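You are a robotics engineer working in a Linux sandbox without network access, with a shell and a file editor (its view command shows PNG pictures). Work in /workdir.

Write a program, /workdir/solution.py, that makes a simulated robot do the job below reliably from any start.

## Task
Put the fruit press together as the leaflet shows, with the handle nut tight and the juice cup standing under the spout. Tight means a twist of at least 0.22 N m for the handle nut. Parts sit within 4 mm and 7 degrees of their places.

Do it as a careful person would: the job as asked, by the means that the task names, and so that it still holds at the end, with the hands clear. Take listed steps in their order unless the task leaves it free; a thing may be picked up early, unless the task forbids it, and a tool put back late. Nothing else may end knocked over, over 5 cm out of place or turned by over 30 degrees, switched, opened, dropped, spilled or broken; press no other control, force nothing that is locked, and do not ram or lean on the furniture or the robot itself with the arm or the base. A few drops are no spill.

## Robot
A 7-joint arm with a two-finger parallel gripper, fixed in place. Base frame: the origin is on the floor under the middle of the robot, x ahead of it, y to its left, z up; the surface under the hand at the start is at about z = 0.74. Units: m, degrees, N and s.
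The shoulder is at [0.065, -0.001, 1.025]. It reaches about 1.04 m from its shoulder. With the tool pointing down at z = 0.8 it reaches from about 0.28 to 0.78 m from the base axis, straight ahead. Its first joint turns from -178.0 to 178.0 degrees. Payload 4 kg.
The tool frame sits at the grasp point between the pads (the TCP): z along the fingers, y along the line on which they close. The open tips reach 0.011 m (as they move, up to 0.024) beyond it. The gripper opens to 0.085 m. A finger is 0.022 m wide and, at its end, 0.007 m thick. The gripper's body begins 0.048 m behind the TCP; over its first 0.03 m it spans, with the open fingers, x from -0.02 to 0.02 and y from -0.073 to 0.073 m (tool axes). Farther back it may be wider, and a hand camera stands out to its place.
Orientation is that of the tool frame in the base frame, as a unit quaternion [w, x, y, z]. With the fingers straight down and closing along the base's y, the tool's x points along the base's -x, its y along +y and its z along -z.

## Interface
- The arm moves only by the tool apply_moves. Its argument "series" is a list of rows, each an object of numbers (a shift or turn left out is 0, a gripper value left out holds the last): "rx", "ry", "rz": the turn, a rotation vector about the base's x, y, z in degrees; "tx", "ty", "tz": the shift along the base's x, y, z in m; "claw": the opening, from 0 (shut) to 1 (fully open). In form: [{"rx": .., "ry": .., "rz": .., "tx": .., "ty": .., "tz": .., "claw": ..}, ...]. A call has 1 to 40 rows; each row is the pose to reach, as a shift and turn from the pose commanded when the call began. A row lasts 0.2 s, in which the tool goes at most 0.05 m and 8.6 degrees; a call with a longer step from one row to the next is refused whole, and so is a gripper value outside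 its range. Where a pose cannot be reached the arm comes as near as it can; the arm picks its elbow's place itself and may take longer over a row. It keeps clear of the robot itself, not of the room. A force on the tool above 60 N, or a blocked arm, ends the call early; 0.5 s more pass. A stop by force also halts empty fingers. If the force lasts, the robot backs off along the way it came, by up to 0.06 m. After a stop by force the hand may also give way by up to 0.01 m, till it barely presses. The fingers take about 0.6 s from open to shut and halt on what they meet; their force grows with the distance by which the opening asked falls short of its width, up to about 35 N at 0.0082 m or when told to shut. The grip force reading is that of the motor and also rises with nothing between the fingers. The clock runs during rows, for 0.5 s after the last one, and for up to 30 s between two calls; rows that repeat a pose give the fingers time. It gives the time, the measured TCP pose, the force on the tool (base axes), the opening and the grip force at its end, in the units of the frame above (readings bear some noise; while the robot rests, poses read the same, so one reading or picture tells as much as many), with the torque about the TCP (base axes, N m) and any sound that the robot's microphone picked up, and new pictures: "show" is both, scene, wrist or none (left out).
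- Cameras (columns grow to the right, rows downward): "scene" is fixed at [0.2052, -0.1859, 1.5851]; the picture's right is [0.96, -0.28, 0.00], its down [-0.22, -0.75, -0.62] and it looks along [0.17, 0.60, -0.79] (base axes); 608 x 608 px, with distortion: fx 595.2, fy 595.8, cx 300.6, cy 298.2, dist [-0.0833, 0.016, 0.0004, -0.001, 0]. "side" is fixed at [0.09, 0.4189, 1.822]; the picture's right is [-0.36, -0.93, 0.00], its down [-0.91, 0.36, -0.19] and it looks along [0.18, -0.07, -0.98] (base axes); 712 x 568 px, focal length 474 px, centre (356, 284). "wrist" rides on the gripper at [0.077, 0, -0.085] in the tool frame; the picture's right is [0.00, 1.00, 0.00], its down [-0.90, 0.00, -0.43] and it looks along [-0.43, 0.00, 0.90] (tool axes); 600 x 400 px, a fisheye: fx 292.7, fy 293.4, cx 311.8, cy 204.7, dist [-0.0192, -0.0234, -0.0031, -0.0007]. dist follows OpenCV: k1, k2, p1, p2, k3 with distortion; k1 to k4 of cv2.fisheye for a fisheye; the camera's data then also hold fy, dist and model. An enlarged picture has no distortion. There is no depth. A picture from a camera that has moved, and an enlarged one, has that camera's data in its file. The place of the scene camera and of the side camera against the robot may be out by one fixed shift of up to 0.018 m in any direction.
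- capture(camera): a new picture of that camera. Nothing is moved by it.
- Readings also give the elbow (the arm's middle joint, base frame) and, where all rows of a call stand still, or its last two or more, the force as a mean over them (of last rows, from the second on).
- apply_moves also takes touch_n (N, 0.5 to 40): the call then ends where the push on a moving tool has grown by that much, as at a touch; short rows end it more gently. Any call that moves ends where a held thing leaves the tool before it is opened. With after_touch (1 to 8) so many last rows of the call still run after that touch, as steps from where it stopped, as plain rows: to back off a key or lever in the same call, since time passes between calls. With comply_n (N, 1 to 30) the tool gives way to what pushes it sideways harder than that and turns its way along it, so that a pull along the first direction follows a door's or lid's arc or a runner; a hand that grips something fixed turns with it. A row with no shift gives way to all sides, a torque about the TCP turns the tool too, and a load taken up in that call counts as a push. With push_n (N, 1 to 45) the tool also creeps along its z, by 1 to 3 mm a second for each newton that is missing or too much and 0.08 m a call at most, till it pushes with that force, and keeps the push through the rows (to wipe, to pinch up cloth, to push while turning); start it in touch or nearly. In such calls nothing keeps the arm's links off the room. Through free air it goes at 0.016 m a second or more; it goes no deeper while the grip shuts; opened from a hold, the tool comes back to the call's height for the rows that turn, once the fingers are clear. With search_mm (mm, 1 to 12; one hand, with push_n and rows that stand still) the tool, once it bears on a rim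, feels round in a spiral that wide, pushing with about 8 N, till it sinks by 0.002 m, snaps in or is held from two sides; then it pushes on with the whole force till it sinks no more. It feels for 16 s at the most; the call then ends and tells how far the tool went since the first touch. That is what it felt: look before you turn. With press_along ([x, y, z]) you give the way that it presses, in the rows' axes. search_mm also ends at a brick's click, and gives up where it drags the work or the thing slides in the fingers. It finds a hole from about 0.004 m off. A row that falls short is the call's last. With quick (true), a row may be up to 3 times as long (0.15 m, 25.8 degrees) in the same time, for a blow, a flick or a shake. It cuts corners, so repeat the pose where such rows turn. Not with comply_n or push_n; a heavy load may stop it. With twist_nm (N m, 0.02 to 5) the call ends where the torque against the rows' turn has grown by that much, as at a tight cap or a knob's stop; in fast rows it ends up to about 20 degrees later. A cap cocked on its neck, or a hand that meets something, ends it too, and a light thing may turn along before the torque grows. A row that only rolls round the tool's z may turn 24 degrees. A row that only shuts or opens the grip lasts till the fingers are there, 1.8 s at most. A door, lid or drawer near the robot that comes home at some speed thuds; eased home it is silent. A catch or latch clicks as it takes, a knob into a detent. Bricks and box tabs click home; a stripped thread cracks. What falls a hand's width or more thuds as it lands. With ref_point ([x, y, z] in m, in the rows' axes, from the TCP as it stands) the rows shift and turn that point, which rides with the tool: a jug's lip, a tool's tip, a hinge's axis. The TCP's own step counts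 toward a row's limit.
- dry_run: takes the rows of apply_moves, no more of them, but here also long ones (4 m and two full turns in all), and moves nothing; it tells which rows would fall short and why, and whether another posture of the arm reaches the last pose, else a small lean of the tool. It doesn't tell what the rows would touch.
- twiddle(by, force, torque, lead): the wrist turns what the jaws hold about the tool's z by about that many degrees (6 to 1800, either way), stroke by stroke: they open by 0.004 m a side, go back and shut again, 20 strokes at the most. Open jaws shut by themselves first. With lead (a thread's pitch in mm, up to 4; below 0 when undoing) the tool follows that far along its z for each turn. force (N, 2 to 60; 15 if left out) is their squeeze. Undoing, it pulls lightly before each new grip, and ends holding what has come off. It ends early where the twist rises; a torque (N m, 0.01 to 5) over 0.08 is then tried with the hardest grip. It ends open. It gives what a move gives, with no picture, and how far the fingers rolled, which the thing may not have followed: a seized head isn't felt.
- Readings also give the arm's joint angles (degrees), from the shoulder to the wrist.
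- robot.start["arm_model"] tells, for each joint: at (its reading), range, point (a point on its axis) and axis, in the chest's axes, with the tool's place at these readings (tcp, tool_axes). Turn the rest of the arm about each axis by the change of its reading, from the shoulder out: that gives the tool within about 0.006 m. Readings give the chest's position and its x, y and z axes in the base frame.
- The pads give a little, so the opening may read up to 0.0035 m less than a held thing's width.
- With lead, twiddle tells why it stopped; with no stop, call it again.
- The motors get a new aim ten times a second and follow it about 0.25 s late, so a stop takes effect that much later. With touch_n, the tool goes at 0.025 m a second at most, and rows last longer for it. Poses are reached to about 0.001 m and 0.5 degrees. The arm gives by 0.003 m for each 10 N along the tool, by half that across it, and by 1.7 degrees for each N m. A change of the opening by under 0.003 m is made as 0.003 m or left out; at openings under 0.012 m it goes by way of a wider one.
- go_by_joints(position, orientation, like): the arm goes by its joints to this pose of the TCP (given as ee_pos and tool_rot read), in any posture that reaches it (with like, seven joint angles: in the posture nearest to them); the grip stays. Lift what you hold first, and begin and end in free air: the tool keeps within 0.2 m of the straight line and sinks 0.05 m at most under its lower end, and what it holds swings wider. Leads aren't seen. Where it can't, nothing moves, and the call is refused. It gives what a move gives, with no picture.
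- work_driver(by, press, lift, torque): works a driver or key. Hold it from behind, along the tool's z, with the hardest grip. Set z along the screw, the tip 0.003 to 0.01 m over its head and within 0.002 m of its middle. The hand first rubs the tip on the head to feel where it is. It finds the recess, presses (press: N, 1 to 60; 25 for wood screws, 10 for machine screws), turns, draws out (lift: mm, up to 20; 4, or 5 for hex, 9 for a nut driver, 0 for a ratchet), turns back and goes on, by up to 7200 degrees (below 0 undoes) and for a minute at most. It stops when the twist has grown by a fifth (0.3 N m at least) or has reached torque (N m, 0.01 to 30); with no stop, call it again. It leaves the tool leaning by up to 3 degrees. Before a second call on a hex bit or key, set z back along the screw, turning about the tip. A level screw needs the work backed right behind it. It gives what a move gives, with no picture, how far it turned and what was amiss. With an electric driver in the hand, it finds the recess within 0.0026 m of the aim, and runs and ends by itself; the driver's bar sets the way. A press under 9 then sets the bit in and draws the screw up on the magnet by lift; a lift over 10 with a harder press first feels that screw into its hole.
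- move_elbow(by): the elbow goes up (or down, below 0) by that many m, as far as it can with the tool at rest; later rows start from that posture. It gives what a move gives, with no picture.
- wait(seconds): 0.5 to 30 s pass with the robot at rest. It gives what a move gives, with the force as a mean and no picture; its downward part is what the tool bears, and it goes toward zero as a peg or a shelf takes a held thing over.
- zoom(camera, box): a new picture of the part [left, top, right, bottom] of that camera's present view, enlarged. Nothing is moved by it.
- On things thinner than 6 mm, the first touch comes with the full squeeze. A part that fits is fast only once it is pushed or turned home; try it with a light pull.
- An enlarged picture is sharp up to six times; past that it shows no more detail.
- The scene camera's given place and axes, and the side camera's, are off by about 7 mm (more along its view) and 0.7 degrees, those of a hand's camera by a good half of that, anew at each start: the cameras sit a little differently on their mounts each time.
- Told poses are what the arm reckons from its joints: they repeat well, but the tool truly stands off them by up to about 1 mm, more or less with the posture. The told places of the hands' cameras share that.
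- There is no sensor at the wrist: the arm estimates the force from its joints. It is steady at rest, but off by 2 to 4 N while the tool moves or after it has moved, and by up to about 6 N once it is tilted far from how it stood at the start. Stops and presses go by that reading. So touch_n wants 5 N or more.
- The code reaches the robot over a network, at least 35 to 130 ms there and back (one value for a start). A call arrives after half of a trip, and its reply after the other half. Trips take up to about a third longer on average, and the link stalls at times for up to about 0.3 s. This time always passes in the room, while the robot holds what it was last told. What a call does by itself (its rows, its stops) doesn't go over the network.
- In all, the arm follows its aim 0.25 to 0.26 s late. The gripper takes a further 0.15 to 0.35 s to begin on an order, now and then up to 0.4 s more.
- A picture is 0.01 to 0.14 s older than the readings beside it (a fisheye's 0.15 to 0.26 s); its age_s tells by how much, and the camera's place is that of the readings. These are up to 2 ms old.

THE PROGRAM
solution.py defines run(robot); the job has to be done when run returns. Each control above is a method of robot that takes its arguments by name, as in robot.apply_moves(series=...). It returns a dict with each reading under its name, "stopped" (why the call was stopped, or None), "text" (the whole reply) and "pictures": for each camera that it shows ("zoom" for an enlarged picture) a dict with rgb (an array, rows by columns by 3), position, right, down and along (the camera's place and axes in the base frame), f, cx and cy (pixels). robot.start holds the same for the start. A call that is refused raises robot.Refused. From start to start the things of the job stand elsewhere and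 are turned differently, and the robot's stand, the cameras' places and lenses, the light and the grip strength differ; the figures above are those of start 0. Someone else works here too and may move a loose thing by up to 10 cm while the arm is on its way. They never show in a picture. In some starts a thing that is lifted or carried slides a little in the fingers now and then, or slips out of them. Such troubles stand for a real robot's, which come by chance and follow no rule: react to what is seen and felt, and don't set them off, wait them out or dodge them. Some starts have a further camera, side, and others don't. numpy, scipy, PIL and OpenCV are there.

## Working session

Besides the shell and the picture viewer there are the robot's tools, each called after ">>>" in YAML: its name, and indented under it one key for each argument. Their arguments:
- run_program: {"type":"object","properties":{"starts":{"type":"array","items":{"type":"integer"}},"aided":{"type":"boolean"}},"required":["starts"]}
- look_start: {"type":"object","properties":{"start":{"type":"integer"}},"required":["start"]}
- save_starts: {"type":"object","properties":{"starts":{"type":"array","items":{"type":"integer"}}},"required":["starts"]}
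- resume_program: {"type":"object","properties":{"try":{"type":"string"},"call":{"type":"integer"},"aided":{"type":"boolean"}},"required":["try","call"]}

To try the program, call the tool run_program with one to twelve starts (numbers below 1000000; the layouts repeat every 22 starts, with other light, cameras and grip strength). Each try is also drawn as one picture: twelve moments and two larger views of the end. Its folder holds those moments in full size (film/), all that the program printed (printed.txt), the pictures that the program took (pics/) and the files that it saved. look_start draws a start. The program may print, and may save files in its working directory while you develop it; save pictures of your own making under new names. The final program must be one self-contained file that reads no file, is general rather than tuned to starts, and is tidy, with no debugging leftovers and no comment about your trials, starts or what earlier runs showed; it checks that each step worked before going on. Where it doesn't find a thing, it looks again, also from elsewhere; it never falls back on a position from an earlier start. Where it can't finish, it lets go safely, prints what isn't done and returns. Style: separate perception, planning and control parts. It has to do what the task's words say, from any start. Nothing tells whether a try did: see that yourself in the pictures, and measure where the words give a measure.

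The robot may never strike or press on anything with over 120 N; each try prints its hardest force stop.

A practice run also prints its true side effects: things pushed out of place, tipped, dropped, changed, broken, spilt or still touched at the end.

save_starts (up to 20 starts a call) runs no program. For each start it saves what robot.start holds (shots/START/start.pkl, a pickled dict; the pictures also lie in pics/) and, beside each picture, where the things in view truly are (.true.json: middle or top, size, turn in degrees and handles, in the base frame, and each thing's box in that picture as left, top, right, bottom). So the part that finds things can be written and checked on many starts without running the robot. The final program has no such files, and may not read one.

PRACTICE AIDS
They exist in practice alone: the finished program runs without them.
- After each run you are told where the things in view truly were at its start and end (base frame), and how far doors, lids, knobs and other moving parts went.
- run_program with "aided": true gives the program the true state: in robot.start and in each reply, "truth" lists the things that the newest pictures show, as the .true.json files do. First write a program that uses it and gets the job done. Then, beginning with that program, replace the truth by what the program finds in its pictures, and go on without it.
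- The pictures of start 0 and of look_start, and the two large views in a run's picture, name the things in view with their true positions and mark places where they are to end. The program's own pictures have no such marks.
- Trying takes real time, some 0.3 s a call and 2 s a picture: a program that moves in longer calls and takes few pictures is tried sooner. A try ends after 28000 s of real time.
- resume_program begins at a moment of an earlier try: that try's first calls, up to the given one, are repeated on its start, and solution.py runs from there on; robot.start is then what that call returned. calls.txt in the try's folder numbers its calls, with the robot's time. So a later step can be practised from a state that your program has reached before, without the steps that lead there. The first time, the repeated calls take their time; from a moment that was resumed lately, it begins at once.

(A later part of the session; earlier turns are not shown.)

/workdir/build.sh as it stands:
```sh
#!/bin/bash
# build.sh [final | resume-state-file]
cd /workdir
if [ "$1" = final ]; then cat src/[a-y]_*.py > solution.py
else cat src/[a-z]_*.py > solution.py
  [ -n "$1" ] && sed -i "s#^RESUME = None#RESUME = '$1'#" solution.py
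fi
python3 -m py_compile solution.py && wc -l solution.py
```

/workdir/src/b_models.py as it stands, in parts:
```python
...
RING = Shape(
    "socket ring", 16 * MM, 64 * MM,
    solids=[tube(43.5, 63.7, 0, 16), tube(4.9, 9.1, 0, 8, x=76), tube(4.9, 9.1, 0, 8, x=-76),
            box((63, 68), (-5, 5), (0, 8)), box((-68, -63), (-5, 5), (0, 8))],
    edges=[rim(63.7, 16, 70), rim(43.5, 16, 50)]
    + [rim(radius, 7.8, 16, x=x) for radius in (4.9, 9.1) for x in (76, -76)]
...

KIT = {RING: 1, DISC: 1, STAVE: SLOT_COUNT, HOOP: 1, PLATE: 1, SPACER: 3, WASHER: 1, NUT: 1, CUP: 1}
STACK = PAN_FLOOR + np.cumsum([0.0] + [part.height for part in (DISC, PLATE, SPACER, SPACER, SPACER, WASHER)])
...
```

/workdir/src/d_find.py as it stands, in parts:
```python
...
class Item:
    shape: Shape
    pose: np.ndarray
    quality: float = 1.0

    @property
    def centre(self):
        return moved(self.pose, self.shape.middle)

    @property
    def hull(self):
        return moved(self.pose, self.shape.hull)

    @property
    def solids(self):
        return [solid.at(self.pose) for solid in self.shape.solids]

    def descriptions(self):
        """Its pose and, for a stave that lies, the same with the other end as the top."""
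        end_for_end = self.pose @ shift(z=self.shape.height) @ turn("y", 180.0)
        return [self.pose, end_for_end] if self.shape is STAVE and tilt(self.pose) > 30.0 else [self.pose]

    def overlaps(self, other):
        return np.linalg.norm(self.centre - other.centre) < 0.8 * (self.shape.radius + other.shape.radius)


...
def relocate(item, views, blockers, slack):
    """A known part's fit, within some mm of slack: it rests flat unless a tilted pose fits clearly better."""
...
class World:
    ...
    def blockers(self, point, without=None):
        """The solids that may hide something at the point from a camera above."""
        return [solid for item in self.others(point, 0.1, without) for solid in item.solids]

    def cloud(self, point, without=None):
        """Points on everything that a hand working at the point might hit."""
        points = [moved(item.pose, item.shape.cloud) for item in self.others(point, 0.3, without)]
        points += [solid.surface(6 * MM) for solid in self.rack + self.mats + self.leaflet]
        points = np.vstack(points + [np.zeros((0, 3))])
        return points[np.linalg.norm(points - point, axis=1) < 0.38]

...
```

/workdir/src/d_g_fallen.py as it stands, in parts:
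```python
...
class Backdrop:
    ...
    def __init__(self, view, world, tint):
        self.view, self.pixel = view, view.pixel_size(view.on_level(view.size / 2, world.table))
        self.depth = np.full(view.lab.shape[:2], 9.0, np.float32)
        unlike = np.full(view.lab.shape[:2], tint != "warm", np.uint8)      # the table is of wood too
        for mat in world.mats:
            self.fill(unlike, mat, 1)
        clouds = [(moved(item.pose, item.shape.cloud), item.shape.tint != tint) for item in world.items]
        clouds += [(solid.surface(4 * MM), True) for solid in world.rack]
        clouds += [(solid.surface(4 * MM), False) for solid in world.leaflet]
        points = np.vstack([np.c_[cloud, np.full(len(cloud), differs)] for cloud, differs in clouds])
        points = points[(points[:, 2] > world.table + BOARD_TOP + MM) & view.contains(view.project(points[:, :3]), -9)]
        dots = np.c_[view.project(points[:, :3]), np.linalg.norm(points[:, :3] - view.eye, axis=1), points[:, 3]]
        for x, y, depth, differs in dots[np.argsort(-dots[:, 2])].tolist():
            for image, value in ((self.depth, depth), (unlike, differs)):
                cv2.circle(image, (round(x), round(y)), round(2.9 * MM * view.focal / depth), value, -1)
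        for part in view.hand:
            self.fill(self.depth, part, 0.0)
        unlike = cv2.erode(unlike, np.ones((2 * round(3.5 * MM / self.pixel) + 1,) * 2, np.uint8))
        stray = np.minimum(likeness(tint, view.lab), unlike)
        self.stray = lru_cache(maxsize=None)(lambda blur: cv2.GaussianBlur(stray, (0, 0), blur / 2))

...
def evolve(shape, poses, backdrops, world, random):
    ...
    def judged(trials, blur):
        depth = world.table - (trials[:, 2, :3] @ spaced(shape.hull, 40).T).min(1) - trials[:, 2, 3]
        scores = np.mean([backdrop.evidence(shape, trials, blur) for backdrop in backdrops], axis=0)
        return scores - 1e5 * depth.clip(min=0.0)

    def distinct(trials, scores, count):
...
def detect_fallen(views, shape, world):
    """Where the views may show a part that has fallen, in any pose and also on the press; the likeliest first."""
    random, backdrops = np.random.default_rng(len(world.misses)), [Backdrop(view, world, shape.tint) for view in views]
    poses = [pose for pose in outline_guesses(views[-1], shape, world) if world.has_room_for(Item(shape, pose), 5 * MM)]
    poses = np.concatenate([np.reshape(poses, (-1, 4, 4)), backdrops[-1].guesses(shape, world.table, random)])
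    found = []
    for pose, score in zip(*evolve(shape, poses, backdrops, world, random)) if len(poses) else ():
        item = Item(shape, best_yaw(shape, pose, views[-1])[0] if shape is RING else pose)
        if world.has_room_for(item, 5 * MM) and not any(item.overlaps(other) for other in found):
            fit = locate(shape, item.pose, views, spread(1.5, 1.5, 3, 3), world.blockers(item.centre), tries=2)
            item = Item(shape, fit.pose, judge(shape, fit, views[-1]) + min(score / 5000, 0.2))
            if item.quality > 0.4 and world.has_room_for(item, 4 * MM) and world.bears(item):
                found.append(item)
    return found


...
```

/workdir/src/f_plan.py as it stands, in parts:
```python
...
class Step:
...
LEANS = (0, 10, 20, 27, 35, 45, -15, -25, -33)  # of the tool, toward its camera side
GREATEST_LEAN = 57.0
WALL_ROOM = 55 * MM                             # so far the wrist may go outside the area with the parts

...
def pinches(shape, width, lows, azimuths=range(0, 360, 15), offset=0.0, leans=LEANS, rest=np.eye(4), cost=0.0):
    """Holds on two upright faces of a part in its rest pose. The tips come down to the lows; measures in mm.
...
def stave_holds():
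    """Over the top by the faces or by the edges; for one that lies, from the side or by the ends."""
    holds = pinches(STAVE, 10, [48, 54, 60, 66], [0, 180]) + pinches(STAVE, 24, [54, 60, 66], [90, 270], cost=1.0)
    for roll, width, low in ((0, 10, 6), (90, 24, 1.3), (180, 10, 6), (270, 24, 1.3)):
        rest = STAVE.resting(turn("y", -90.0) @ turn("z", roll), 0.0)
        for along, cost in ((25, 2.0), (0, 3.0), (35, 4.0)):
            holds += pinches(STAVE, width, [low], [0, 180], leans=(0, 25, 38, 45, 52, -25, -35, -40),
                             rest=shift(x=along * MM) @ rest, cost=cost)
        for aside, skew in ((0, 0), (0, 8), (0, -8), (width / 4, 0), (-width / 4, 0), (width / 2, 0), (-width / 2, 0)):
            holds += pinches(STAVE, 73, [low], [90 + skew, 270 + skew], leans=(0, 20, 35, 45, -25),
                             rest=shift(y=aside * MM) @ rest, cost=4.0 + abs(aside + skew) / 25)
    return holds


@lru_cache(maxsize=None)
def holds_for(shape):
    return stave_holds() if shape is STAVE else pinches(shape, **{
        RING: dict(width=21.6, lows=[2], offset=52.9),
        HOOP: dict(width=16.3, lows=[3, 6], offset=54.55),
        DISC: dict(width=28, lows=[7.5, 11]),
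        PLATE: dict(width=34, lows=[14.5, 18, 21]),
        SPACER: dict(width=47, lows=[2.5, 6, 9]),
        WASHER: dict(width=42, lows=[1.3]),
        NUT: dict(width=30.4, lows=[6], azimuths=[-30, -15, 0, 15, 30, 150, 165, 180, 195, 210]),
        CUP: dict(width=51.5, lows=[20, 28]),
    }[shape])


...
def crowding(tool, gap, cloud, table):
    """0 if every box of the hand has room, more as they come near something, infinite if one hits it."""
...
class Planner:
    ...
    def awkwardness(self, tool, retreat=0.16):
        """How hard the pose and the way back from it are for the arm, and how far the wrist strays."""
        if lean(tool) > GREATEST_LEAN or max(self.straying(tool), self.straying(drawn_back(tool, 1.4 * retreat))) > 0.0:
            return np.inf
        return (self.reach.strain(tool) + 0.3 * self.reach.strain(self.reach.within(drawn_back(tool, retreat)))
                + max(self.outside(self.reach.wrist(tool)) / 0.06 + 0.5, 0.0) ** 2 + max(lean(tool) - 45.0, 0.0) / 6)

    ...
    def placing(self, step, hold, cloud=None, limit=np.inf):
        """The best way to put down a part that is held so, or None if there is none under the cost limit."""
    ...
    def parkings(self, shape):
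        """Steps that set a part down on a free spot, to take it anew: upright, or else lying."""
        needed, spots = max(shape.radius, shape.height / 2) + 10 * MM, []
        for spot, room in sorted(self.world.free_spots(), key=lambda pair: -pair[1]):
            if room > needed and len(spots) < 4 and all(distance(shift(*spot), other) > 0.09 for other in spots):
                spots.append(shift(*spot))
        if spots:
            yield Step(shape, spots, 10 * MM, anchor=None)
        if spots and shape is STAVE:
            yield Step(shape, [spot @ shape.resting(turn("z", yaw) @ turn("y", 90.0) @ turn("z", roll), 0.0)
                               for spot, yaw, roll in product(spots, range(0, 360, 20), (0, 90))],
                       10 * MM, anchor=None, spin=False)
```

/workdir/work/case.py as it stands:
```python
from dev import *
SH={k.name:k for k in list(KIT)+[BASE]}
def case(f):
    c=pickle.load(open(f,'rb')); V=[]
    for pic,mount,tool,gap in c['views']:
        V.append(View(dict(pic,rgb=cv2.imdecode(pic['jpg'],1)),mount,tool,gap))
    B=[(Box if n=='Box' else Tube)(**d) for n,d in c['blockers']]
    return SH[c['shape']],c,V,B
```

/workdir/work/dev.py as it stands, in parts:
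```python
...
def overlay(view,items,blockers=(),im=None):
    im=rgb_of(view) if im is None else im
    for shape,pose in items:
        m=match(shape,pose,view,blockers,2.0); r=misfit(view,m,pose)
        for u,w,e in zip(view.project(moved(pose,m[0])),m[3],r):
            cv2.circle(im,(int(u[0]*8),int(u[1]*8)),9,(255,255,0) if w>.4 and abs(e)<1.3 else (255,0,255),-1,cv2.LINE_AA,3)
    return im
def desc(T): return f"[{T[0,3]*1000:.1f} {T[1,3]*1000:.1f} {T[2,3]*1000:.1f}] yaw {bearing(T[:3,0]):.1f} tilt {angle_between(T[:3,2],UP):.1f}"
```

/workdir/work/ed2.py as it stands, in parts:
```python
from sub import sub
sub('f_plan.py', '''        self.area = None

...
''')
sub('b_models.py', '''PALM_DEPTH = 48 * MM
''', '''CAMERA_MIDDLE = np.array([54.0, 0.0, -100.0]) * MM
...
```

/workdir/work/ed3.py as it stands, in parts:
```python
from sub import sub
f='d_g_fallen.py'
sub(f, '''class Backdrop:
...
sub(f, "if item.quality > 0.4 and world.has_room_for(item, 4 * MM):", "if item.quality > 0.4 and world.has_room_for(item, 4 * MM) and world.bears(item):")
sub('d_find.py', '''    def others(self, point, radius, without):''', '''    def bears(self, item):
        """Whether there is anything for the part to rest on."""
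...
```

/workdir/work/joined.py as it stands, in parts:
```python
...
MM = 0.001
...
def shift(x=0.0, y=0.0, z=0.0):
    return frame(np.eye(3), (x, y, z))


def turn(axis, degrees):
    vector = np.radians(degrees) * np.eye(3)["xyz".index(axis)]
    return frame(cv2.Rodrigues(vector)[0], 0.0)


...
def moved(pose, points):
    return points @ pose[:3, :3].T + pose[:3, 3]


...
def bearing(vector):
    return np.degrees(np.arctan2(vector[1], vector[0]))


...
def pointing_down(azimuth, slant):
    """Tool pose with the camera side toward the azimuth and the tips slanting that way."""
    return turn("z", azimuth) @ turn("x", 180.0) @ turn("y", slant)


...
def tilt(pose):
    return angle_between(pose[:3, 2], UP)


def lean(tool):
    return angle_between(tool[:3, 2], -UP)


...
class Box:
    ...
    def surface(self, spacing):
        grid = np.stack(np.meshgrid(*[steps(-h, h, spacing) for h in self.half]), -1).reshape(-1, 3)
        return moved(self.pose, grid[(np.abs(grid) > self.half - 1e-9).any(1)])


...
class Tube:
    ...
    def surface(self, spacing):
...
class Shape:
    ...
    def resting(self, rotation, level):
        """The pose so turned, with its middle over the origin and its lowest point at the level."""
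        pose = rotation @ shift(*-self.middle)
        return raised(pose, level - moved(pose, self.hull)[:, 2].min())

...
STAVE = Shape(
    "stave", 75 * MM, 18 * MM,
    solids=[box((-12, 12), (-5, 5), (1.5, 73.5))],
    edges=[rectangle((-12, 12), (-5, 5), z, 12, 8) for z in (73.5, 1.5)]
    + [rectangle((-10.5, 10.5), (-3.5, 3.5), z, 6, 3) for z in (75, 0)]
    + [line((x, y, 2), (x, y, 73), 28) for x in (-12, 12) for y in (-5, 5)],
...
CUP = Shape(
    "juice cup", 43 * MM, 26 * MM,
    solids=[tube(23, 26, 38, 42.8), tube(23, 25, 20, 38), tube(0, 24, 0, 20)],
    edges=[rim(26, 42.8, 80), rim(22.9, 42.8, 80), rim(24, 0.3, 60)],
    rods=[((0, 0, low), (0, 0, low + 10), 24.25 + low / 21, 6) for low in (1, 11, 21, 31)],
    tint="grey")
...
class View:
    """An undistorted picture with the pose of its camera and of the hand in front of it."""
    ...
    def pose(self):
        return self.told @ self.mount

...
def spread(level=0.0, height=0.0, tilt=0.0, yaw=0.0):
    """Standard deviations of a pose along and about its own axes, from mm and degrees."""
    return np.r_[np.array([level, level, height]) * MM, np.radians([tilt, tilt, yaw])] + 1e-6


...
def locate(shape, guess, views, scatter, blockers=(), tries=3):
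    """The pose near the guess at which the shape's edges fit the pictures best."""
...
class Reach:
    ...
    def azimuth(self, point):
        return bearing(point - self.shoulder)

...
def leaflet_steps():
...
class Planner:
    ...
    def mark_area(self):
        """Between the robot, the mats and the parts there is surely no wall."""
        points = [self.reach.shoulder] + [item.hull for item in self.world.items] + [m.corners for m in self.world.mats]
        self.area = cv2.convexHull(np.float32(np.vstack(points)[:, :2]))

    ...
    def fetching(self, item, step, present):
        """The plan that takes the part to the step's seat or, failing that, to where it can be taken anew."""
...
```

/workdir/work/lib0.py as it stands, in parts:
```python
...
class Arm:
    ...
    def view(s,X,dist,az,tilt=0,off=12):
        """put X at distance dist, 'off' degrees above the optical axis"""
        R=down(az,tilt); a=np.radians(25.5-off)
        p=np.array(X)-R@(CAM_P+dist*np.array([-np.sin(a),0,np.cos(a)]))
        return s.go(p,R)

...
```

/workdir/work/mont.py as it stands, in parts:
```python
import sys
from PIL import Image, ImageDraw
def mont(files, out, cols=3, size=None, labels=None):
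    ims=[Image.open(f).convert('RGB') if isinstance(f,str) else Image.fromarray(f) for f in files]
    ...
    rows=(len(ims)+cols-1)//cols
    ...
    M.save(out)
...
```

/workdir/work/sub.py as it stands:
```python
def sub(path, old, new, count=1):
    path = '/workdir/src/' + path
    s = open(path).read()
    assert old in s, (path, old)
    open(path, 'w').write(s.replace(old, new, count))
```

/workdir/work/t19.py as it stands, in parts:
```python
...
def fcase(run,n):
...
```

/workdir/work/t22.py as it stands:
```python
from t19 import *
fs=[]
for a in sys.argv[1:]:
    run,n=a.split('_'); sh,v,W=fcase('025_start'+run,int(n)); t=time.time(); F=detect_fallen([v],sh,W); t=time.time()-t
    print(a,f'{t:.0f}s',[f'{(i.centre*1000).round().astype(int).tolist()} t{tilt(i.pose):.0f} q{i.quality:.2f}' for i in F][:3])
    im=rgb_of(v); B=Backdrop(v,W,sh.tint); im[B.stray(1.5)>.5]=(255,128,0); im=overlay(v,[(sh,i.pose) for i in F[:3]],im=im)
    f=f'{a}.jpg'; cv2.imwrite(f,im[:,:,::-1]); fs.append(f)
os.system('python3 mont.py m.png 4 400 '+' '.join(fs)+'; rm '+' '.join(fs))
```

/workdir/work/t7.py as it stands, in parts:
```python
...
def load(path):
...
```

View /workdir/work/m.png

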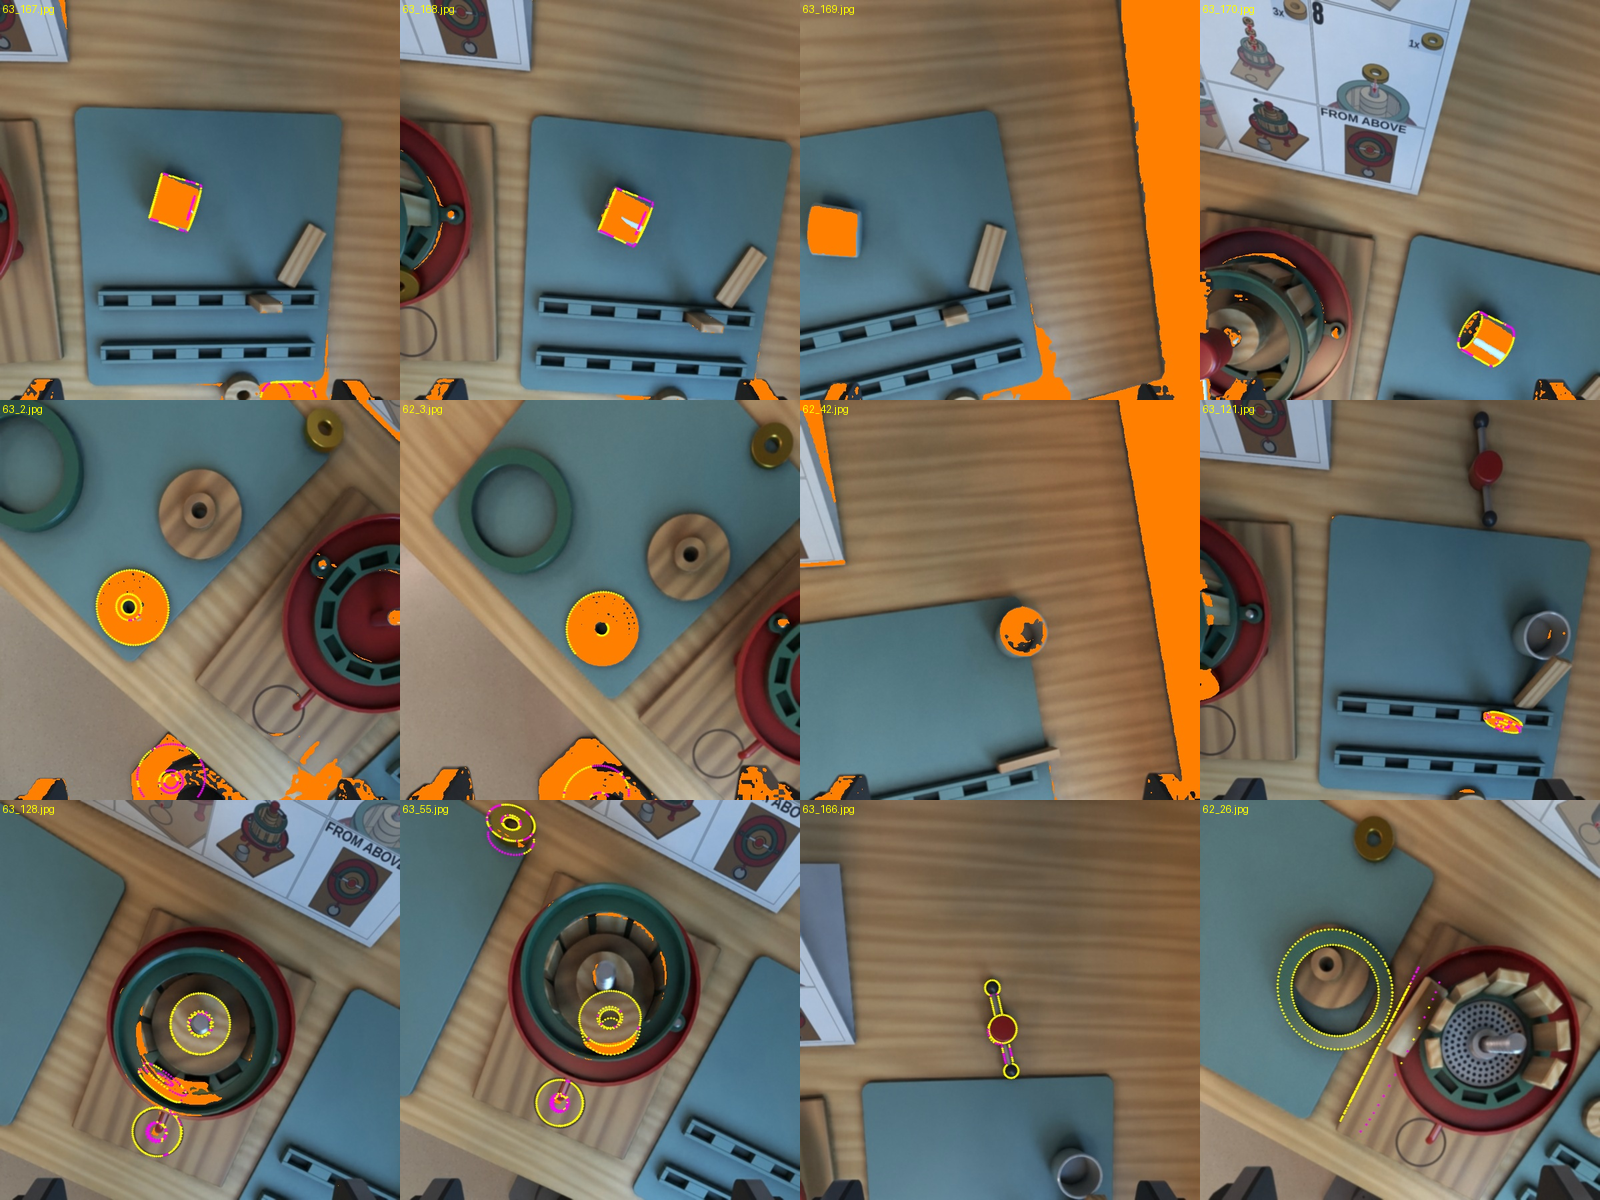

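```bash
cd /workdir/work; cat > ed4.py <<'EOF'
from sub import sub
f='d_g_fallen.py'
sub(f, '''        self.depth = np.full(view.lab.shape[:2], 9.0, np.float32)
        unlike = np.full(view.lab.shape[:2], tint != "warm", np.uint8)      # the table is of wood too
''', '''        self.depth = np.full(view.lab.shape[:2], 9.0, np.float32)
        unlike = np.zeros(view.lab.shape[:2], np.uint8)     # where nothing of that tint is to be expected
''')
sub(f, '''        clouds += [(solid.surface(4 * MM), False) for solid in world.leaflet]
''', '')
sub(f, '''        return scores - 1e5 * depth.clip(min=0.0)
''', '''        return scores - 1e5 * depth.clip(min=0.0) - 1e4 * (trials[:, 2, 2] < -0.35)      # sunk or upside down
''')
EOF
python3 ed4.py; python3 t22.py 63_167 63_168 63_169 63_170 63_2 62_3 62_42 63_121 63_128 63_55 63_166 62_26 | cut -c1-200;  python3 t22.py 62_4 62_5 62_6 63_3 63_4 | cut -c1-200; cat > t25.py <<'EOF'
from t19 import *
import t7
W0,R,P0=t7.load('../runs/025_start63/state14.pkl')
sh,v,W=fcase('025_start63',167); V=[v,fcase('025_start63',170)[1]]
F=detect_fallen(V,sh,W); print([f'{(i.centre*1000).round().astype(int).tolist()} t{tilt(i.pose):.0f} q{i.quality:.2f} {i.pose[:3,2].round(2)}' for i in F])
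P=Planner(W,R); W.loose.append(F[0]); P.mark_area(); step=leaflet_steps()[-1]
fit=relocate(F[0],V[-1:],[],3.0); print(desc(fit.pose),fit.support); 
base=fit.pose
for yaw in range(0,360,30):
    it=F[0]; c=moved(base,CUP.middle); it.pose=shift(*c)@turn('z',yaw)@shift(*-c)@base
    t=time.time(); p=P.fetching(it,step,shift(.3,.3,1.1)@pointing_down(45,0))
    print(yaw,round(bearing(it.pose[:3,2])-R.azimuth(c)),p and (round(p.cost,1),'lean',round(lean(it.pose@p.hold.pose)),round(lean(p.hold.pose)),'park' if not p.step.anchor else ''),round(time.time()-t,1))
EOF
python3 t25.py
```

```text
63_167 5s ['[429, 361, 774] t86 q1.07', '[458, 567, 776] t102 q0.66']
63_168 5s ['[431, 360, 771] t88 q0.58']
63_169 5s ['[430, 361, 774] t88 q1.02']
63_170 6s ['[428, 361, 770] t94 q0.69']
63_2 5s ['[-9, 550, 761] t0 q1.06']
62_3 5s ['[32, 526, 761] t0 q1.02']
62_42 4s ['[621, 246, 769] t1 q1.03', '[575, 476, 786] t94 q0.77']
63_121 5s ['[422, 212, 778] t81 q0.52']
63_128 4s ['[214, 473, 898] t62 q0.42', '[197, 514, 887] t99 q0.47']
63_55 5s ['[236, 488, 896] t27 q0.93', '[164, 430, 815] t14 q0.65', '[208, 707, 761] t30 q0.42']
63_166 5s ['[580, 433, 753] t2 q0.79']
62_26 7s ['[126, 574, 762] t7 q0.95', '[174, 494, 915] t85 q0.44']
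62_4 5s ['[221, 516, 840] t87 q0.77', '[207, 729, 766] t72 q0.45']
62_5 5s ['[388, 260, 775] t92 q0.60']
62_6 5s ['[380, 267, 782] t18 q0.77', '[400, 237, 762] t72 q0.55', '[503, 317, 778] t32 q0.40']
63_3 5s ['[302, 361, 781] t0 q0.73']
63_4 4s ['[302, 357, 777] t2 q0.80']
['[428, 361, 769] t94 q0.70 [ 0.47 -0.88 -0.07]']
[418.3 379.5 770.1] yaw 161.9 tilt 93.8 0.6106481387694749
0 -106 None 0.3
30 -76 None 0.2
60 -46 None 0.3
90 -16 None 0.2
120 14 None 0.3
150 44 None 0.3
180 74 None 0.4
210 104 None 0.5
240 134 None 0.4
270 -196 None 0.4
300 -166 None 0.3
330 -136 None 0.3
```

```bash
cd /workdir/work; cat > ed5.py <<'EOF'
from sub import sub
sub('d_find.py', '''    def descriptions(self):
        """Its pose and, for a stave that lies, the same with the other end as the top."""
        end_for_end = self.pose @ shift(z=self.shape.height) @ turn("y", 180.0)
        return [self.pose, end_for_end] if self.shape is STAVE and tilt(self.pose) > 30.0 else [self.pose]
''', '''    @property
    def end_for_end(self):
        return self.pose @ shift(z=self.shape.height) @ turn("y", 180.0)

    def descriptions(self):
        """The poses to plan with. Either end of a lying stave may count as its top; a round part may roll."""
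        if tilt(self.pose) < 30.0:
            return [self.pose]
        if self.shape.period:
            return [self.pose, self.end_for_end] if self.shape is STAVE else [self.pose]
        return [self.pose @ turn("z", bearing(self.pose[2, :2]))]
''')
sub('d_g_fallen.py', '''            fit = locate(shape, item.pose, views, spread(1.5, 1.5, 3, 3), world.blockers(item.centre), tries=2)
''', '''            guesses = [item.pose, item.end_for_end] if shape is CUP and tilt(pose) > 70.0 else [item.pose]
            fit = max((locate(shape, guess, views, spread(1.5, 1.5, 3, 3), world.blockers(item.centre), tries=2)
                       for guess in guesses), key=lambda fit: fit.support)
''')
sub('f_plan.py', '''@lru_cache(maxsize=None)
def holds_for(shape):
    return stave_holds() if shape is STAVE else pinches(shape, **{
''', '''def cup_holds():
    """Across its body, whether it stands or lies."""
    return pinches(CUP, 51.5, [20, 28]) + pinches(CUP, 50.5, [10], [0, 180], leans=LYING_LEANS, cost=2.0,
                                                  rest=CUP.resting(turn("y", -87.0), 0.0))


@lru_cache(maxsize=None)
def holds_for(shape):
    return stave_holds() if shape is STAVE else cup_holds() if shape is CUP else pinches(shape, **{
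''')
sub('f_plan.py', '''        CUP: dict(width=51.5, lows=[20, 28]),
''', '')
sub('f_plan.py', '''            holds += pinches(STAVE, width, [low], [0, 180], leans=(0, 25, 38, 45, 52, -25, -35, -40),
                             rest=shift(x=along * MM) @ rest, cost=cost)
''', '''            holds += pinches(STAVE, width, [low], [0, 180], 0.0, LYING_LEANS, shift(x=along * MM) @ rest, cost)
''')
sub('f_plan.py', '''GREATEST_LEAN = 57.0
''', '''LYING_LEANS = (0, 25, 38, 45, 52, -25, -35, -40)
GREATEST_LEAN = 57.0
''')
sub('f_plan.py', '''        if spots and shape is STAVE:
            yield Step(shape, [spot @ shape.resting(turn("z", yaw) @ turn("y", 90.0) @ turn("z", roll), 0.0)
                               for spot, yaw, roll in product(spots, range(0, 360, 20), (0, 90))],
                       10 * MM, anchor=None, spin=False)
''', '''        if spots and shape in (STAVE, CUP):
            sides = [turn("y", 90.0), turn("y", 90.0) @ turn("z", 90.0)] if shape is STAVE else [turn("y", -87.0)]
            yield Step(shape, [spot @ shape.resting(turn("z", yaw) @ side, 0.0)
                               for spot, yaw, side in product(spots, range(0, 360, 20), sides)],
                       10 * MM, anchor=None, spin=False)
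''')
EOF
python3 ed5.py; cat >> t25.py <<'EOF'
print([ (s.seats[0][:3,3].round(3),len(s.seats)) for s in P.parkings(CUP)])
it.pose=base; it.pose=it.descriptions()[0]
for h in holds_for(CUP)[-32:-16]:
    tool=it.pose@h.pose
    print(round(lean(tool)),round(lean(h.pose)),round(P.awkwardness(tool),1),crowding(tool,h.opening,W.cloud(it.centre,it),W.table),crowding(tool,h.opening,moved(it.pose,CUP.cloud),W.table),[(lambda p:p and round(p.cost,1))(P.placing(s,h)) for s in [step,*P.parkings(CUP)]])
EOF
python3 t25.py
```

```text
['[428, 361, 773] t87 q0.87 [-0.46  0.89  0.05]']
[438.0 340.8 770.2] yaw -5.4 tilt 87.6 0.7311501918920613
0 73 (np.float64(7.4), 'lean', 39, 49, '') 0.3
30 103 (np.float64(6.8), 'lean', 39, 49, '') 0.4
60 133 (np.float64(7.0), 'lean', 39, 49, '') 0.3
90 -197 (np.float64(8.4), 'lean', 39, 49, '') 0.1
120 -167 (np.float64(2.2), 'lean', 1, 87, 'park') 0.5
150 -137 (np.float64(7.3), 'lean', 46, 42, '') 0.2
180 -107 (np.float64(2.5), 'lean', 1, 87, 'park') 0.5
210 -77 (np.float64(2.5), 'lean', 1, 87, 'park') 0.5
240 -47 (np.float64(2.3), 'lean', 1, 87, 'park') 0.5
270 -17 (np.float64(2.2), 'lean', 1, 87, 'park') 0.4
300 13 (np.float64(2.2), 'lean', 1, 87, 'park') 0.4
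330 43 (np.float64(2.3), 'lean', 1, 87, 'park') 0.4
[(array([-0.015,  0.555,  0.749]), 4), (array([0.006, 0.555, 0.773]), 72)]
1 87 0.4 0.0 0.0 [None, None, np.float64(0.0)]
1 87 0.1 0.0 0.0 [None, None, np.float64(0.0)]
26 62 0.9 0.0 0.0 [None, None, np.float64(0.0)]
24 112 0.5 0.0 0.0 [None, None, np.float64(0.0)]
39 49 1.4 0.0 0.0 [np.float64(2.4), np.float64(0.9), np.float64(0.4)]
37 125 inf 0.0 0.0 [None, None, np.float64(0.4)]
46 42 1.9 inf 0.0 [np.float64(1.0), np.float64(0.1), np.float64(0.8)]
44 132 inf 0.0 0.0 [None, None, np.float64(0.8)]
53 35 inf inf 0.0 [np.float64(1.0), np.float64(0.2), np.float64(2.2)]
51 139 inf 0.0 0.0 [None, None, np.float64(2.2)]
24 112 0.1 0.0 0.0 [None, None, np.float64(0.1)]
26 62 0.1 0.0 0.0 [None, None, np.float64(0.1)]
34 122 inf 0.0 0.0 [None, None, np.float64(0.0)]
36 52 0.3 0.0 0.0 [None, np.float64(2.4), np.float64(0.0)]
39 127 inf 0.9077783062193572 0.0 [None, None, np.float64(0.0)]
41 47 0.5 0.04671864029464317 0.0 [None, np.float64(1.2), np.float64(0.0)]
```

```bash
cd /workdir/work; cat > ed6.py <<'EOF'
from sub import sub
sub('f_plan.py', '''            sides = [turn("y", 90.0), turn("y", 90.0) @ turn("z", 90.0)] if shape is STAVE else [turn("y", -87.0)]
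            yield Step(shape, [spot @ shape.resting(turn("z", yaw) @ side, 0.0)
                               for spot, yaw, side in product(spots, range(0, 360, 20), sides)],
                       10 * MM, anchor=None, spin=False)
''', '''            sides = [turn("y", -90.0) @ turn("z", roll) for roll in (0.0, 90.0)] if shape is STAVE else [CUP_LYING]
            yield Step(shape, [spot @ shape.resting(turn("z", self.reach.azimuth(spot[:3, 3]) + aside) @ side, 0.0)
                               for spot, aside, side in product(spots, range(-80, 81, 20), sides)],
                       10 * MM, anchor=None, spin=False)
''')
sub('f_plan.py', '''to take it anew: upright, or else lying."""''', '''to take it anew: upright, or else lying, top toward the robot."""''')
sub('f_plan.py', '''    return pinches(CUP, 51.5, [20, 28]) + pinches(CUP, 50.5, [10], [0, 180], leans=LYING_LEANS, cost=2.0,
                                                  rest=CUP.resting(turn("y", -87.0), 0.0))
''', '''    lying = CUP.resting(CUP_LYING, 0.0)
    return pinches(CUP, 51.5, [20, 28]) + pinches(CUP, 50.5, [10], [0, 180], 0.0, LYING_LEANS, lying, 2.0)
''')
sub('b_models.py', '''KIT = {RING''', '''CUP_LYING = turn("y", -87.0)    # it tapers

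KIT = {RING''')
EOF
python3 ed6.py; python3 t25.py | head -15; cat t18.py; python3 t18.py
```

```text
['[428, 361, 773] t87 q0.87 [-0.46  0.89  0.05]']
[438.0 340.8 770.2] yaw -5.4 tilt 87.6 0.7311501918920613
0 73 (np.float64(7.4), 'lean', 39, 49, '') 0.3
30 103 (np.float64(6.8), 'lean', 39, 49, '') 0.4
60 133 (np.float64(7.0), 'lean', 39, 49, '') 0.3
90 -197 (np.float64(8.4), 'lean', 39, 49, '') 0.1
120 -167 (np.float64(2.2), 'lean', 1, 87, 'park') 0.5
150 -137 (np.float64(7.3), 'lean', 46, 42, '') 0.1
180 -107 (np.float64(2.5), 'lean', 1, 87, 'park') 0.5
210 -77 (np.float64(2.9), 'lean', 1, 87, 'park') 0.5
240 -47 (np.float64(2.8), 'lean', 1, 87, 'park') 0.5
270 -17 (np.float64(2.7), 'lean', 1, 87, 'park') 0.4
300 13 (np.float64(2.7), 'lean', 1, 87, 'park') 0.4
330 43 (np.float64(2.8), 'lean', 1, 87, 'park') 0.4
[(array([-0.015,  0.555,  0.749]), 4), (array([0.005, 0.561, 0.773]), 36)]
from t7 import *
import json
def with_mats(d,k):
    W,R,P=load(d+f'state{k}.pkl'); S0=pickle.load(open(d+'state0.pkl','rb'))
    if not W.mats:
        fs=sorted(glob.glob(d+'pics/*_zoom.png'))[:14]
        V=[View(dict(json.load(open(f[:-3]+'json')),rgb=cv2.imread(f)[:,:,::-1].copy()),S0['mount']) for f in fs[2:]]
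        W.mats=find_mats(V,W)
    return W,R,P
if __name__=='__main__':
  from case import case
  d='../runs/024_start52/'
  for k,f in ((11,'v066_rerefit_stave'),(11,'v094_reconfirm_stave')):
    W,R,P=with_mats(d,k); print([(m.half*2000).round().tolist() for m in W.mats])
    W.loose=[i for i in W.loose if i.shape is not STAVE]
    it=Item(STAVE,case(d+f'cases/{f}.pkl')[1]['fit']); W.loose.append(it)
    step=[s for s in leaflet_steps() if s.shape is STAVE and all(distance(P.anchor_pose(s)@s.seats[0],m.pose)>0.01 for m in W.mounted)][0]
    t=time.time(); print([ (desc(s)) for s in next(P.parkings(STAVE)).seats], round(time.time()-t,1))
    for i in [it]+W.neighbours(it):
        t=time.time(); p=P.fetching(i,step,shift(.3,.3,1.1)@pointing_down(45,0))
        print(i.shape.name,p and (p.step.anchor and 'seat',len(p.step.seats),round(p.cost,1),p.hold.width,p.hold.room,(p.hold.pose[:3,3]*1000).round(),round(lean(i.pose@p.hold.pose))),round(time.time()-t,1))
[[318.0, 298.0, 0.0], [317.0, 298.0, 0.0]]
['[199.0 733.4 748.0] yaw 0.0 tilt 0.0', '[150.9 474.9 748.0] yaw 0.0 tilt 0.0'] 0.2
stave (None, 36, np.float64(5.3), 0.073, 0.014, array([-0., 12., 38.]), 0) 2.8
spacer block (None, 4, np.float64(1.8), 0.047, 0.014, array([ 2.,  3., 26.]), 4) 0.7
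[[318.0, 298.0, 0.0], [317.0, 298.0, 0.0]]
['[199.0 733.4 748.0] yaw 0.0 tilt 0.0', '[150.9 474.9 748.0] yaw 0.0 tilt 0.0'] 0.2
stave (None, 36, np.float64(5.5), 0.073, 0.014, array([-0., 12., 38.]), 1) 3.0
spacer block (None, 4, np.float64(1.8), 0.047, 0.014, array([ 2.,  3., 26.]), 4) 0.7
```

```bash
cd /workdir; ./build.sh; python3 -m pyflakes solution.py 2>/dev/null | head
```

```text
2361 solution.py
```

>>> run_program:
  starts: [52,63]

```text
start 52: the program ran to its end; ended at 1208 s after 549 calls; force stops 0; side effects: none; picture: runs/026_start52/film.png
truly, at the start (base frame, m): press base middle [0.372, 0.435, 0.839], turned -45.0 degrees; socket ring middle [0.136, 0.773, 0.756], turned 138.0 degrees; top hoop middle [0.079, 0.602, 0.756], turned 134.0 degrees; stave middle [0.4, 0.216, 0.785], turned -45.0 degrees; stave middle [0.438, 0.177, 0.785], turned -45.0 degrees; stave middle [0.477, 0.138, 0.785], turned -45.0 degrees; stave middle [0.516, 0.099, 0.785], turned -45.0 degrees; stave middle [0.555, 0.06, 0.785], turned -45.0 degrees; stave middle [0.445, 0.262, 0.785], turned -45.0 degrees; stave middle [0.484, 0.223, 0.785], turned -45.0 degrees; stave middle [0.523, 0.184, 0.785], turned -45.0 degrees; stave middle [0.562, 0.145, 0.785], turned -45.0 degrees; stave middle [0.601, 0.106, 0.785], turned -45.0 degrees; drain disc middle [0.165, 0.476, 0.76], turned -27.0 degrees; pressing plate middle [0.276, 0.608, 0.762], turned 169.0 degrees; spacer block middle [0.347, 0.192, 0.754], turned -170.0 degrees
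truly, at the end (base frame, m): press base middle [0.372, 0.435, 0.839], turned -46.0 degrees; socket ring middle [0.397, 0.459, 0.82], turned 134.0 degrees; top hoop middle [0.398, 0.46, 0.884], turned 133.0 degrees; stave middle [0.443, 0.482, 0.852], turned 116.0 degrees; stave middle [0.448, 0.451, 0.852], turned 80.0 degrees; stave middle [0.434, 0.422, 0.852], turned 44.0 degrees; stave middle [0.405, 0.408, 0.852], turned 8.0 degrees; stave middle [0.373, 0.413, 0.852], turned -28.0 degrees; stave middle [0.421, 0.505, 0.852], turned -28.0 degrees; stave middle [0.39, 0.511, 0.852], turned -172.0 degrees; stave middle [0.361, 0.497, 0.852], turned 44.0 degrees; stave middle [0.345, 0.468, 0.852], turned 81.0 degrees; stave middle [0.35, 0.437, 0.852], turned 116.0 degrees; drain disc middle [0.397, 0.459, 0.824], turned -86.0 degrees; pressing plate middle [0.396, 0.459, 0.85], turned -176.0 degrees; spacer block middle [0.397, 0.459, 0.888], turned 115.0 degrees
The press is assembled, the handle nut is tight and the cup stands under the spout.

start 63: the program ran to its end; ended at 1313 s after 569 calls; force stops 0; side effects: none; picture: runs/026_start63/film.png
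truly, at the start (base frame, m): press base middle [0.22, 0.494, 0.839], turned -42.0 degrees; socket ring middle [0.029, 0.8, 0.756], turned -49.0 degrees; top hoop middle [-0.112, 0.703, 0.756], turned 131.0 degrees; stave middle [0.258, 0.286, 0.785], turned -45.0 degrees; stave middle [0.297, 0.247, 0.785], turned -45.0 degrees; stave middle [0.336, 0.209, 0.785], turned -45.0 degrees; stave middle [0.375, 0.17, 0.785], turned -45.0 degrees; stave middle [0.414, 0.131, 0.785], turned -45.0 degrees; stave middle [0.304, 0.332, 0.785], turned -45.0 degrees; stave middle [0.343, 0.293, 0.785], turned -45.0 degrees; stave middle [0.382, 0.255, 0.785], turned -45.0 degrees; stave middle [0.421, 0.216, 0.785], turned -45.0 degrees; stave middle [0.46, 0.177, 0.785], turned -45.0 degrees; drain disc middle [-0.063, 0.561, 0.76], turned -146.0 degrees; pressing plate middle [0.075, 0.641, 0.762], turned 131.0 degrees; spacer block middle [0.368, 0.42, 0.756], turned -60.0 degrees
truly, at the end (base frame, m): press base middle [0.22, 0.494, 0.839], turned -42.0 degrees; socket ring middle [0.243, 0.519, 0.82], turned -43.0 degrees; top hoop middle [0.243, 0.52, 0.884], turned 64.0 degrees; stave middle [0.232, 0.57, 0.852], turned -169.0 degrees; stave middle [0.204, 0.554, 0.852], turned -133.0 degrees; stave middle [0.19, 0.525, 0.852], turned -97.0 degrees; stave middle [0.197, 0.494, 0.852], turned 119.0 degrees; stave middle [0.221, 0.472, 0.852], turned 155.0 degrees; stave middle [0.264, 0.566, 0.852], turned -25.0 degrees; stave middle [0.288, 0.545, 0.852], turned 119.0 degrees; stave middle [0.294, 0.513, 0.852], turned 83.0 degrees; stave middle [0.281, 0.483, 0.852], turned -133.0 degrees; stave middle [0.253, 0.468, 0.852], turned -169.0 degrees; drain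 disc middle [0.243, 0.519, 0.824], turned 177.0 degrees; pressing plate middle [0.243, 0.519, 0.85], turned 106.0 degrees; spacer block middle [0.243, 0.519, 0.872], turned -88.0 degrees
The press is assembled, the handle nut is tight and the cup stands under the spout.
```

```bash
cd /workdir; cp -r src src_bak5; for r in runs/026_*; do echo == $r; cat $r/printed.txt; grep -h "survey\| X \|> search\|confirm\|SLID\|END" $r/log.txt | cut -c1-260; done
```

```text
== runs/026_start52
The press is assembled, the handle nut is tight and the cup stands under the spout.
[93|c28] survey cup88 hoop87 ring85 plate82 disc80 block80 washer77 block76 stave75 stave74 stave74 stave74 nut71 stave71 block69 stave69 stave69 stave68 stave65 stave65 lacking [] 10 1 [[318.0, 297.0], [318.0, 296.0]]
[1208|c549] END 20
== runs/026_start63
The press is assembled, the handle nut is tight and the cup stands under the spout.
[86|c25] survey cup94 disc90 ring88 plate87 hoop86 nut84 block82 block80 washer80 stave79 stave79 stave79 stave78 stave77 stave77 stave77 stave75 stave74 stave70 lacking ['spacer block'] 10 1 [[320.0, 300.0], [320.0, 299.0]]
[680|c324]   > search
[691|c328]   confirm False [329.6 141.7 744.5] y113.5 t16.3 -> None
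[698|c330]   confirm False [235.0 215.5 767.9] y-38.5 t80.0 -> None
[729|c338]   confirm True [328.3 141.5 745.5] y-114.0 t15.7 -> [328.3 140.5 745.2] y0.6 t14.1 q0.87
[1312|c568] END 20
```

View /workdir/runs/026_start52/film.png

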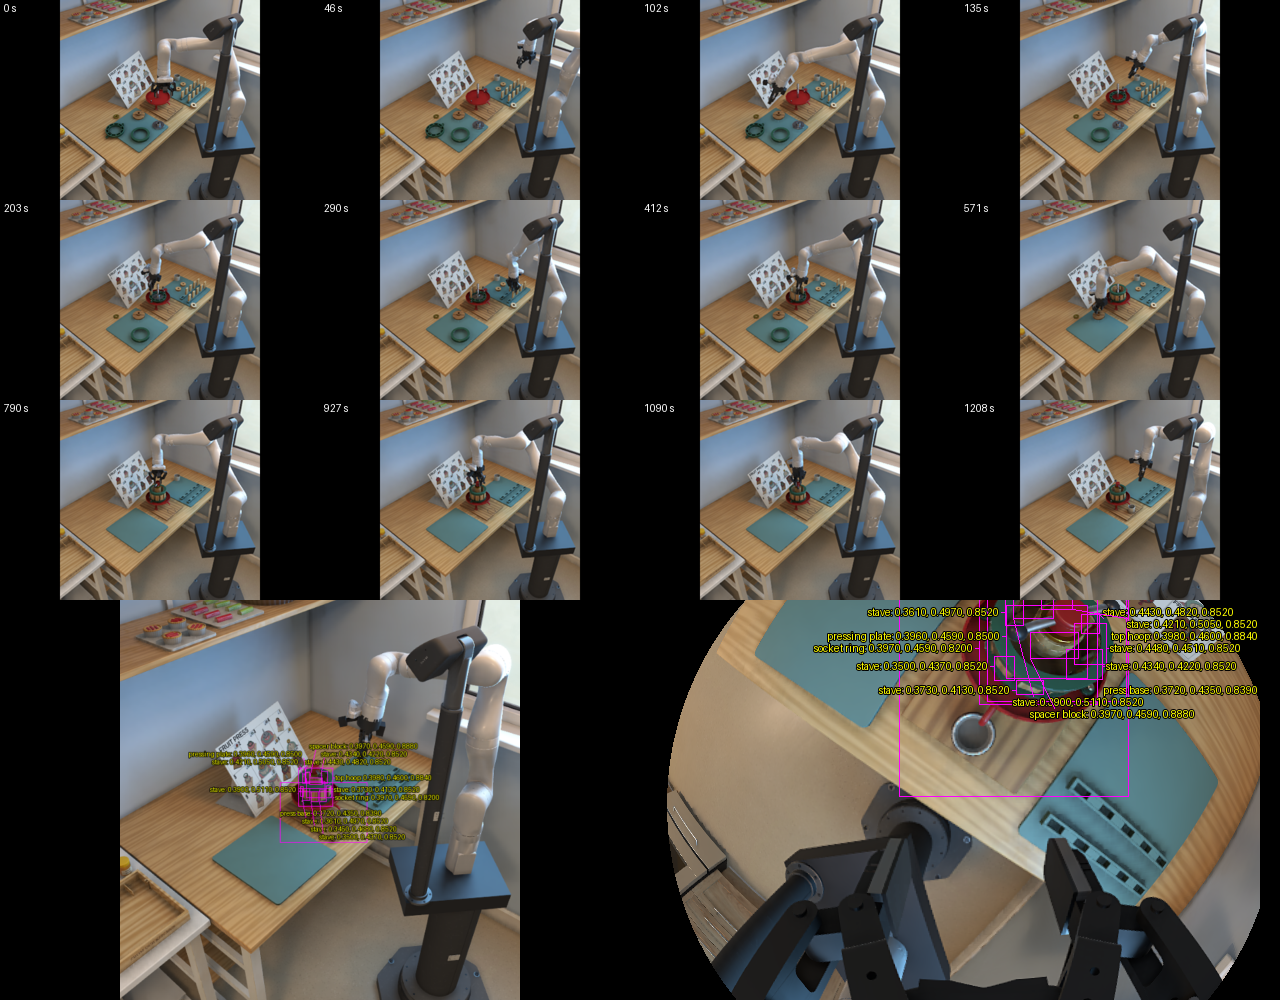

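```bash
cd /workdir; grep -n "fallen\|confirm" runs/026_start63/log.txt | cut -c1-260; ls -la --time-style=full-iso runs/026_start52/state0.pkl runs/026_start52/log.txt runs/026_start63/state0.pkl runs/026_start63/log.txt; cd work; cat > t26.py <<'EOF'
from t19 import *
def fviews(run,n):
    sh,v,W=fcase(run,n); c=pickle.load(open(f'../runs/{run}/cases/fallen{n:03d}.pkl','rb'))
    return sh,[View(dict(p,rgb=cv2.imdecode(p['jpg'],1)),m,t,g) for p,m,t,g in c['views']],W
if __name__=='__main__':
    fs=[]; run=sys.argv[1]
    for n in map(int,sys.argv[2:]):
        sh,V,W=fviews(run,n); t=time.time(); F=detect_fallen(V,sh,W); t=time.time()-t
        print(n,len(V),f'{t:.0f}s',[f'{(i.centre*1000).round().astype(int).tolist()} t{tilt(i.pose):.0f} q{i.quality:.2f}' for i in F][:3])
        im=overlay(V[-1],[(sh,i.pose) for i in F[:2]]); f=f'{n}.jpg'; cv2.imwrite(f,im[:,:,::-1]); fs.append(f)
    os.system('python3 mont.py m.png 4 400 '+' '.join(fs)+'; rm '+' '.join(fs))
EOF
python3 t26.py 026_start63 1 2 3 4 5 6 7 8
```

```text
260:[685|c326]   v115 fallen #1 x1 spacer block 3s ['[329.6 141.7 744.5] y113.5 t16.3 q0.89', '[235.0 215.5 767.9] y-38.5 t80.0 q0.46']
268:[691|c328]   v116 fallen #2 x2 spacer block 5s ['[329.5 140.8 743.3] y-12.4 t15.0 q0.48']
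269:[691|c328]   confirm False [329.6 141.7 744.5] y113.5 t16.3 -> None
280:[698|c330]    fallen #3 x2 spacer block 6s []
281:[698|c330]   confirm False [235.0 215.5 767.9] y-38.5 t80.0 -> None
292:[708|c332]    fallen #4 x1 spacer block 4s []
303:[714|c334]    fallen #5 x1 spacer block 5s []
312:[721|c336]   v120 fallen #6 x1 spacer block 5s ['[328.3 141.5 745.5] y-114.0 t15.7 q0.55']
317:[729|c338]   v121 fallen #7 x2 spacer block 5s ['[328.3 140.5 745.2] y0.6 t14.1 q0.87', '[284.1 168.8 769.0] y-23.7 t74.9 q0.48', '[351.7 98.3 763.8] y-144.4 t75.0 q0.40', '[336.9 121.2 784.8] y-164.4 t74.9 q0.44']
318:[729|c338]   confirm True [328.3 141.5 745.5] y-114.0 t15.7 -> [328.3 140.5 745.2] y0.6 t14.1 q0.87
-rw-r--r-- 1 agent agent  38599 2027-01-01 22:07:13.814568321 +0000 runs/026_start52/log.txt
-rw-r--r-- 1 agent agent 730185 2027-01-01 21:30:39.689905418 +0000 runs/026_start52/state0.pkl
-rw-r--r-- 1 agent agent  46543 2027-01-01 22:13:10.494013006 +0000 runs/026_start63/log.txt
-rw-r--r-- 1 agent agent 729945 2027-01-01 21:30:35.617141719 +0000 runs/026_start63/state0.pkl
1 1 3s ['[328, 140, 751] t16 q0.89']
2 2 4s ['[328, 139, 751] t14 q0.47']
3 2 3s []
4 1 2s []
5 1 3s []
6 1 2s ['[327, 141, 757] t17 q0.48', '[227, 214, 770] t76 q0.48']
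7 2 3s ['[327, 139, 753] t14 q0.82', '[289, 150, 765] t75 q0.50', '[345, 96, 772] t75 q0.42']Traceback (most recent call last):
  File "/workdir/work/t26.py", line 8, in <module>
    sh,V,W=fviews(run,n); t=time.time(); F=detect_fallen(V,sh,W); t=time.time()-t
           ~~~~~~^^^^^^^
  File "/workdir/work/t26.py", line 3, in fviews
    sh,v,W=fcase(run,n); c=pickle.load(open(f'../runs/{run}/cases/fallen{n:03d}.pkl','rb'))
           ~~~~~^^^^^^^
  File "/workdir/work/t19.py", line 4, in fcase
    c=pickle.load(open(f'../runs/{run}/cases/fallen{n:03d}.pkl','rb')); pic,mount,tool,gap=c['view']
                  ~~~~^^^^^^^^^^^^^^^^^^^^^^^^^^^^^^^^^^^^^^^^^^^^^^^
FileNotFoundError: [Errno 2] No such file or directory: '../runs/026_start63/cases/fallen008.pkl'
```

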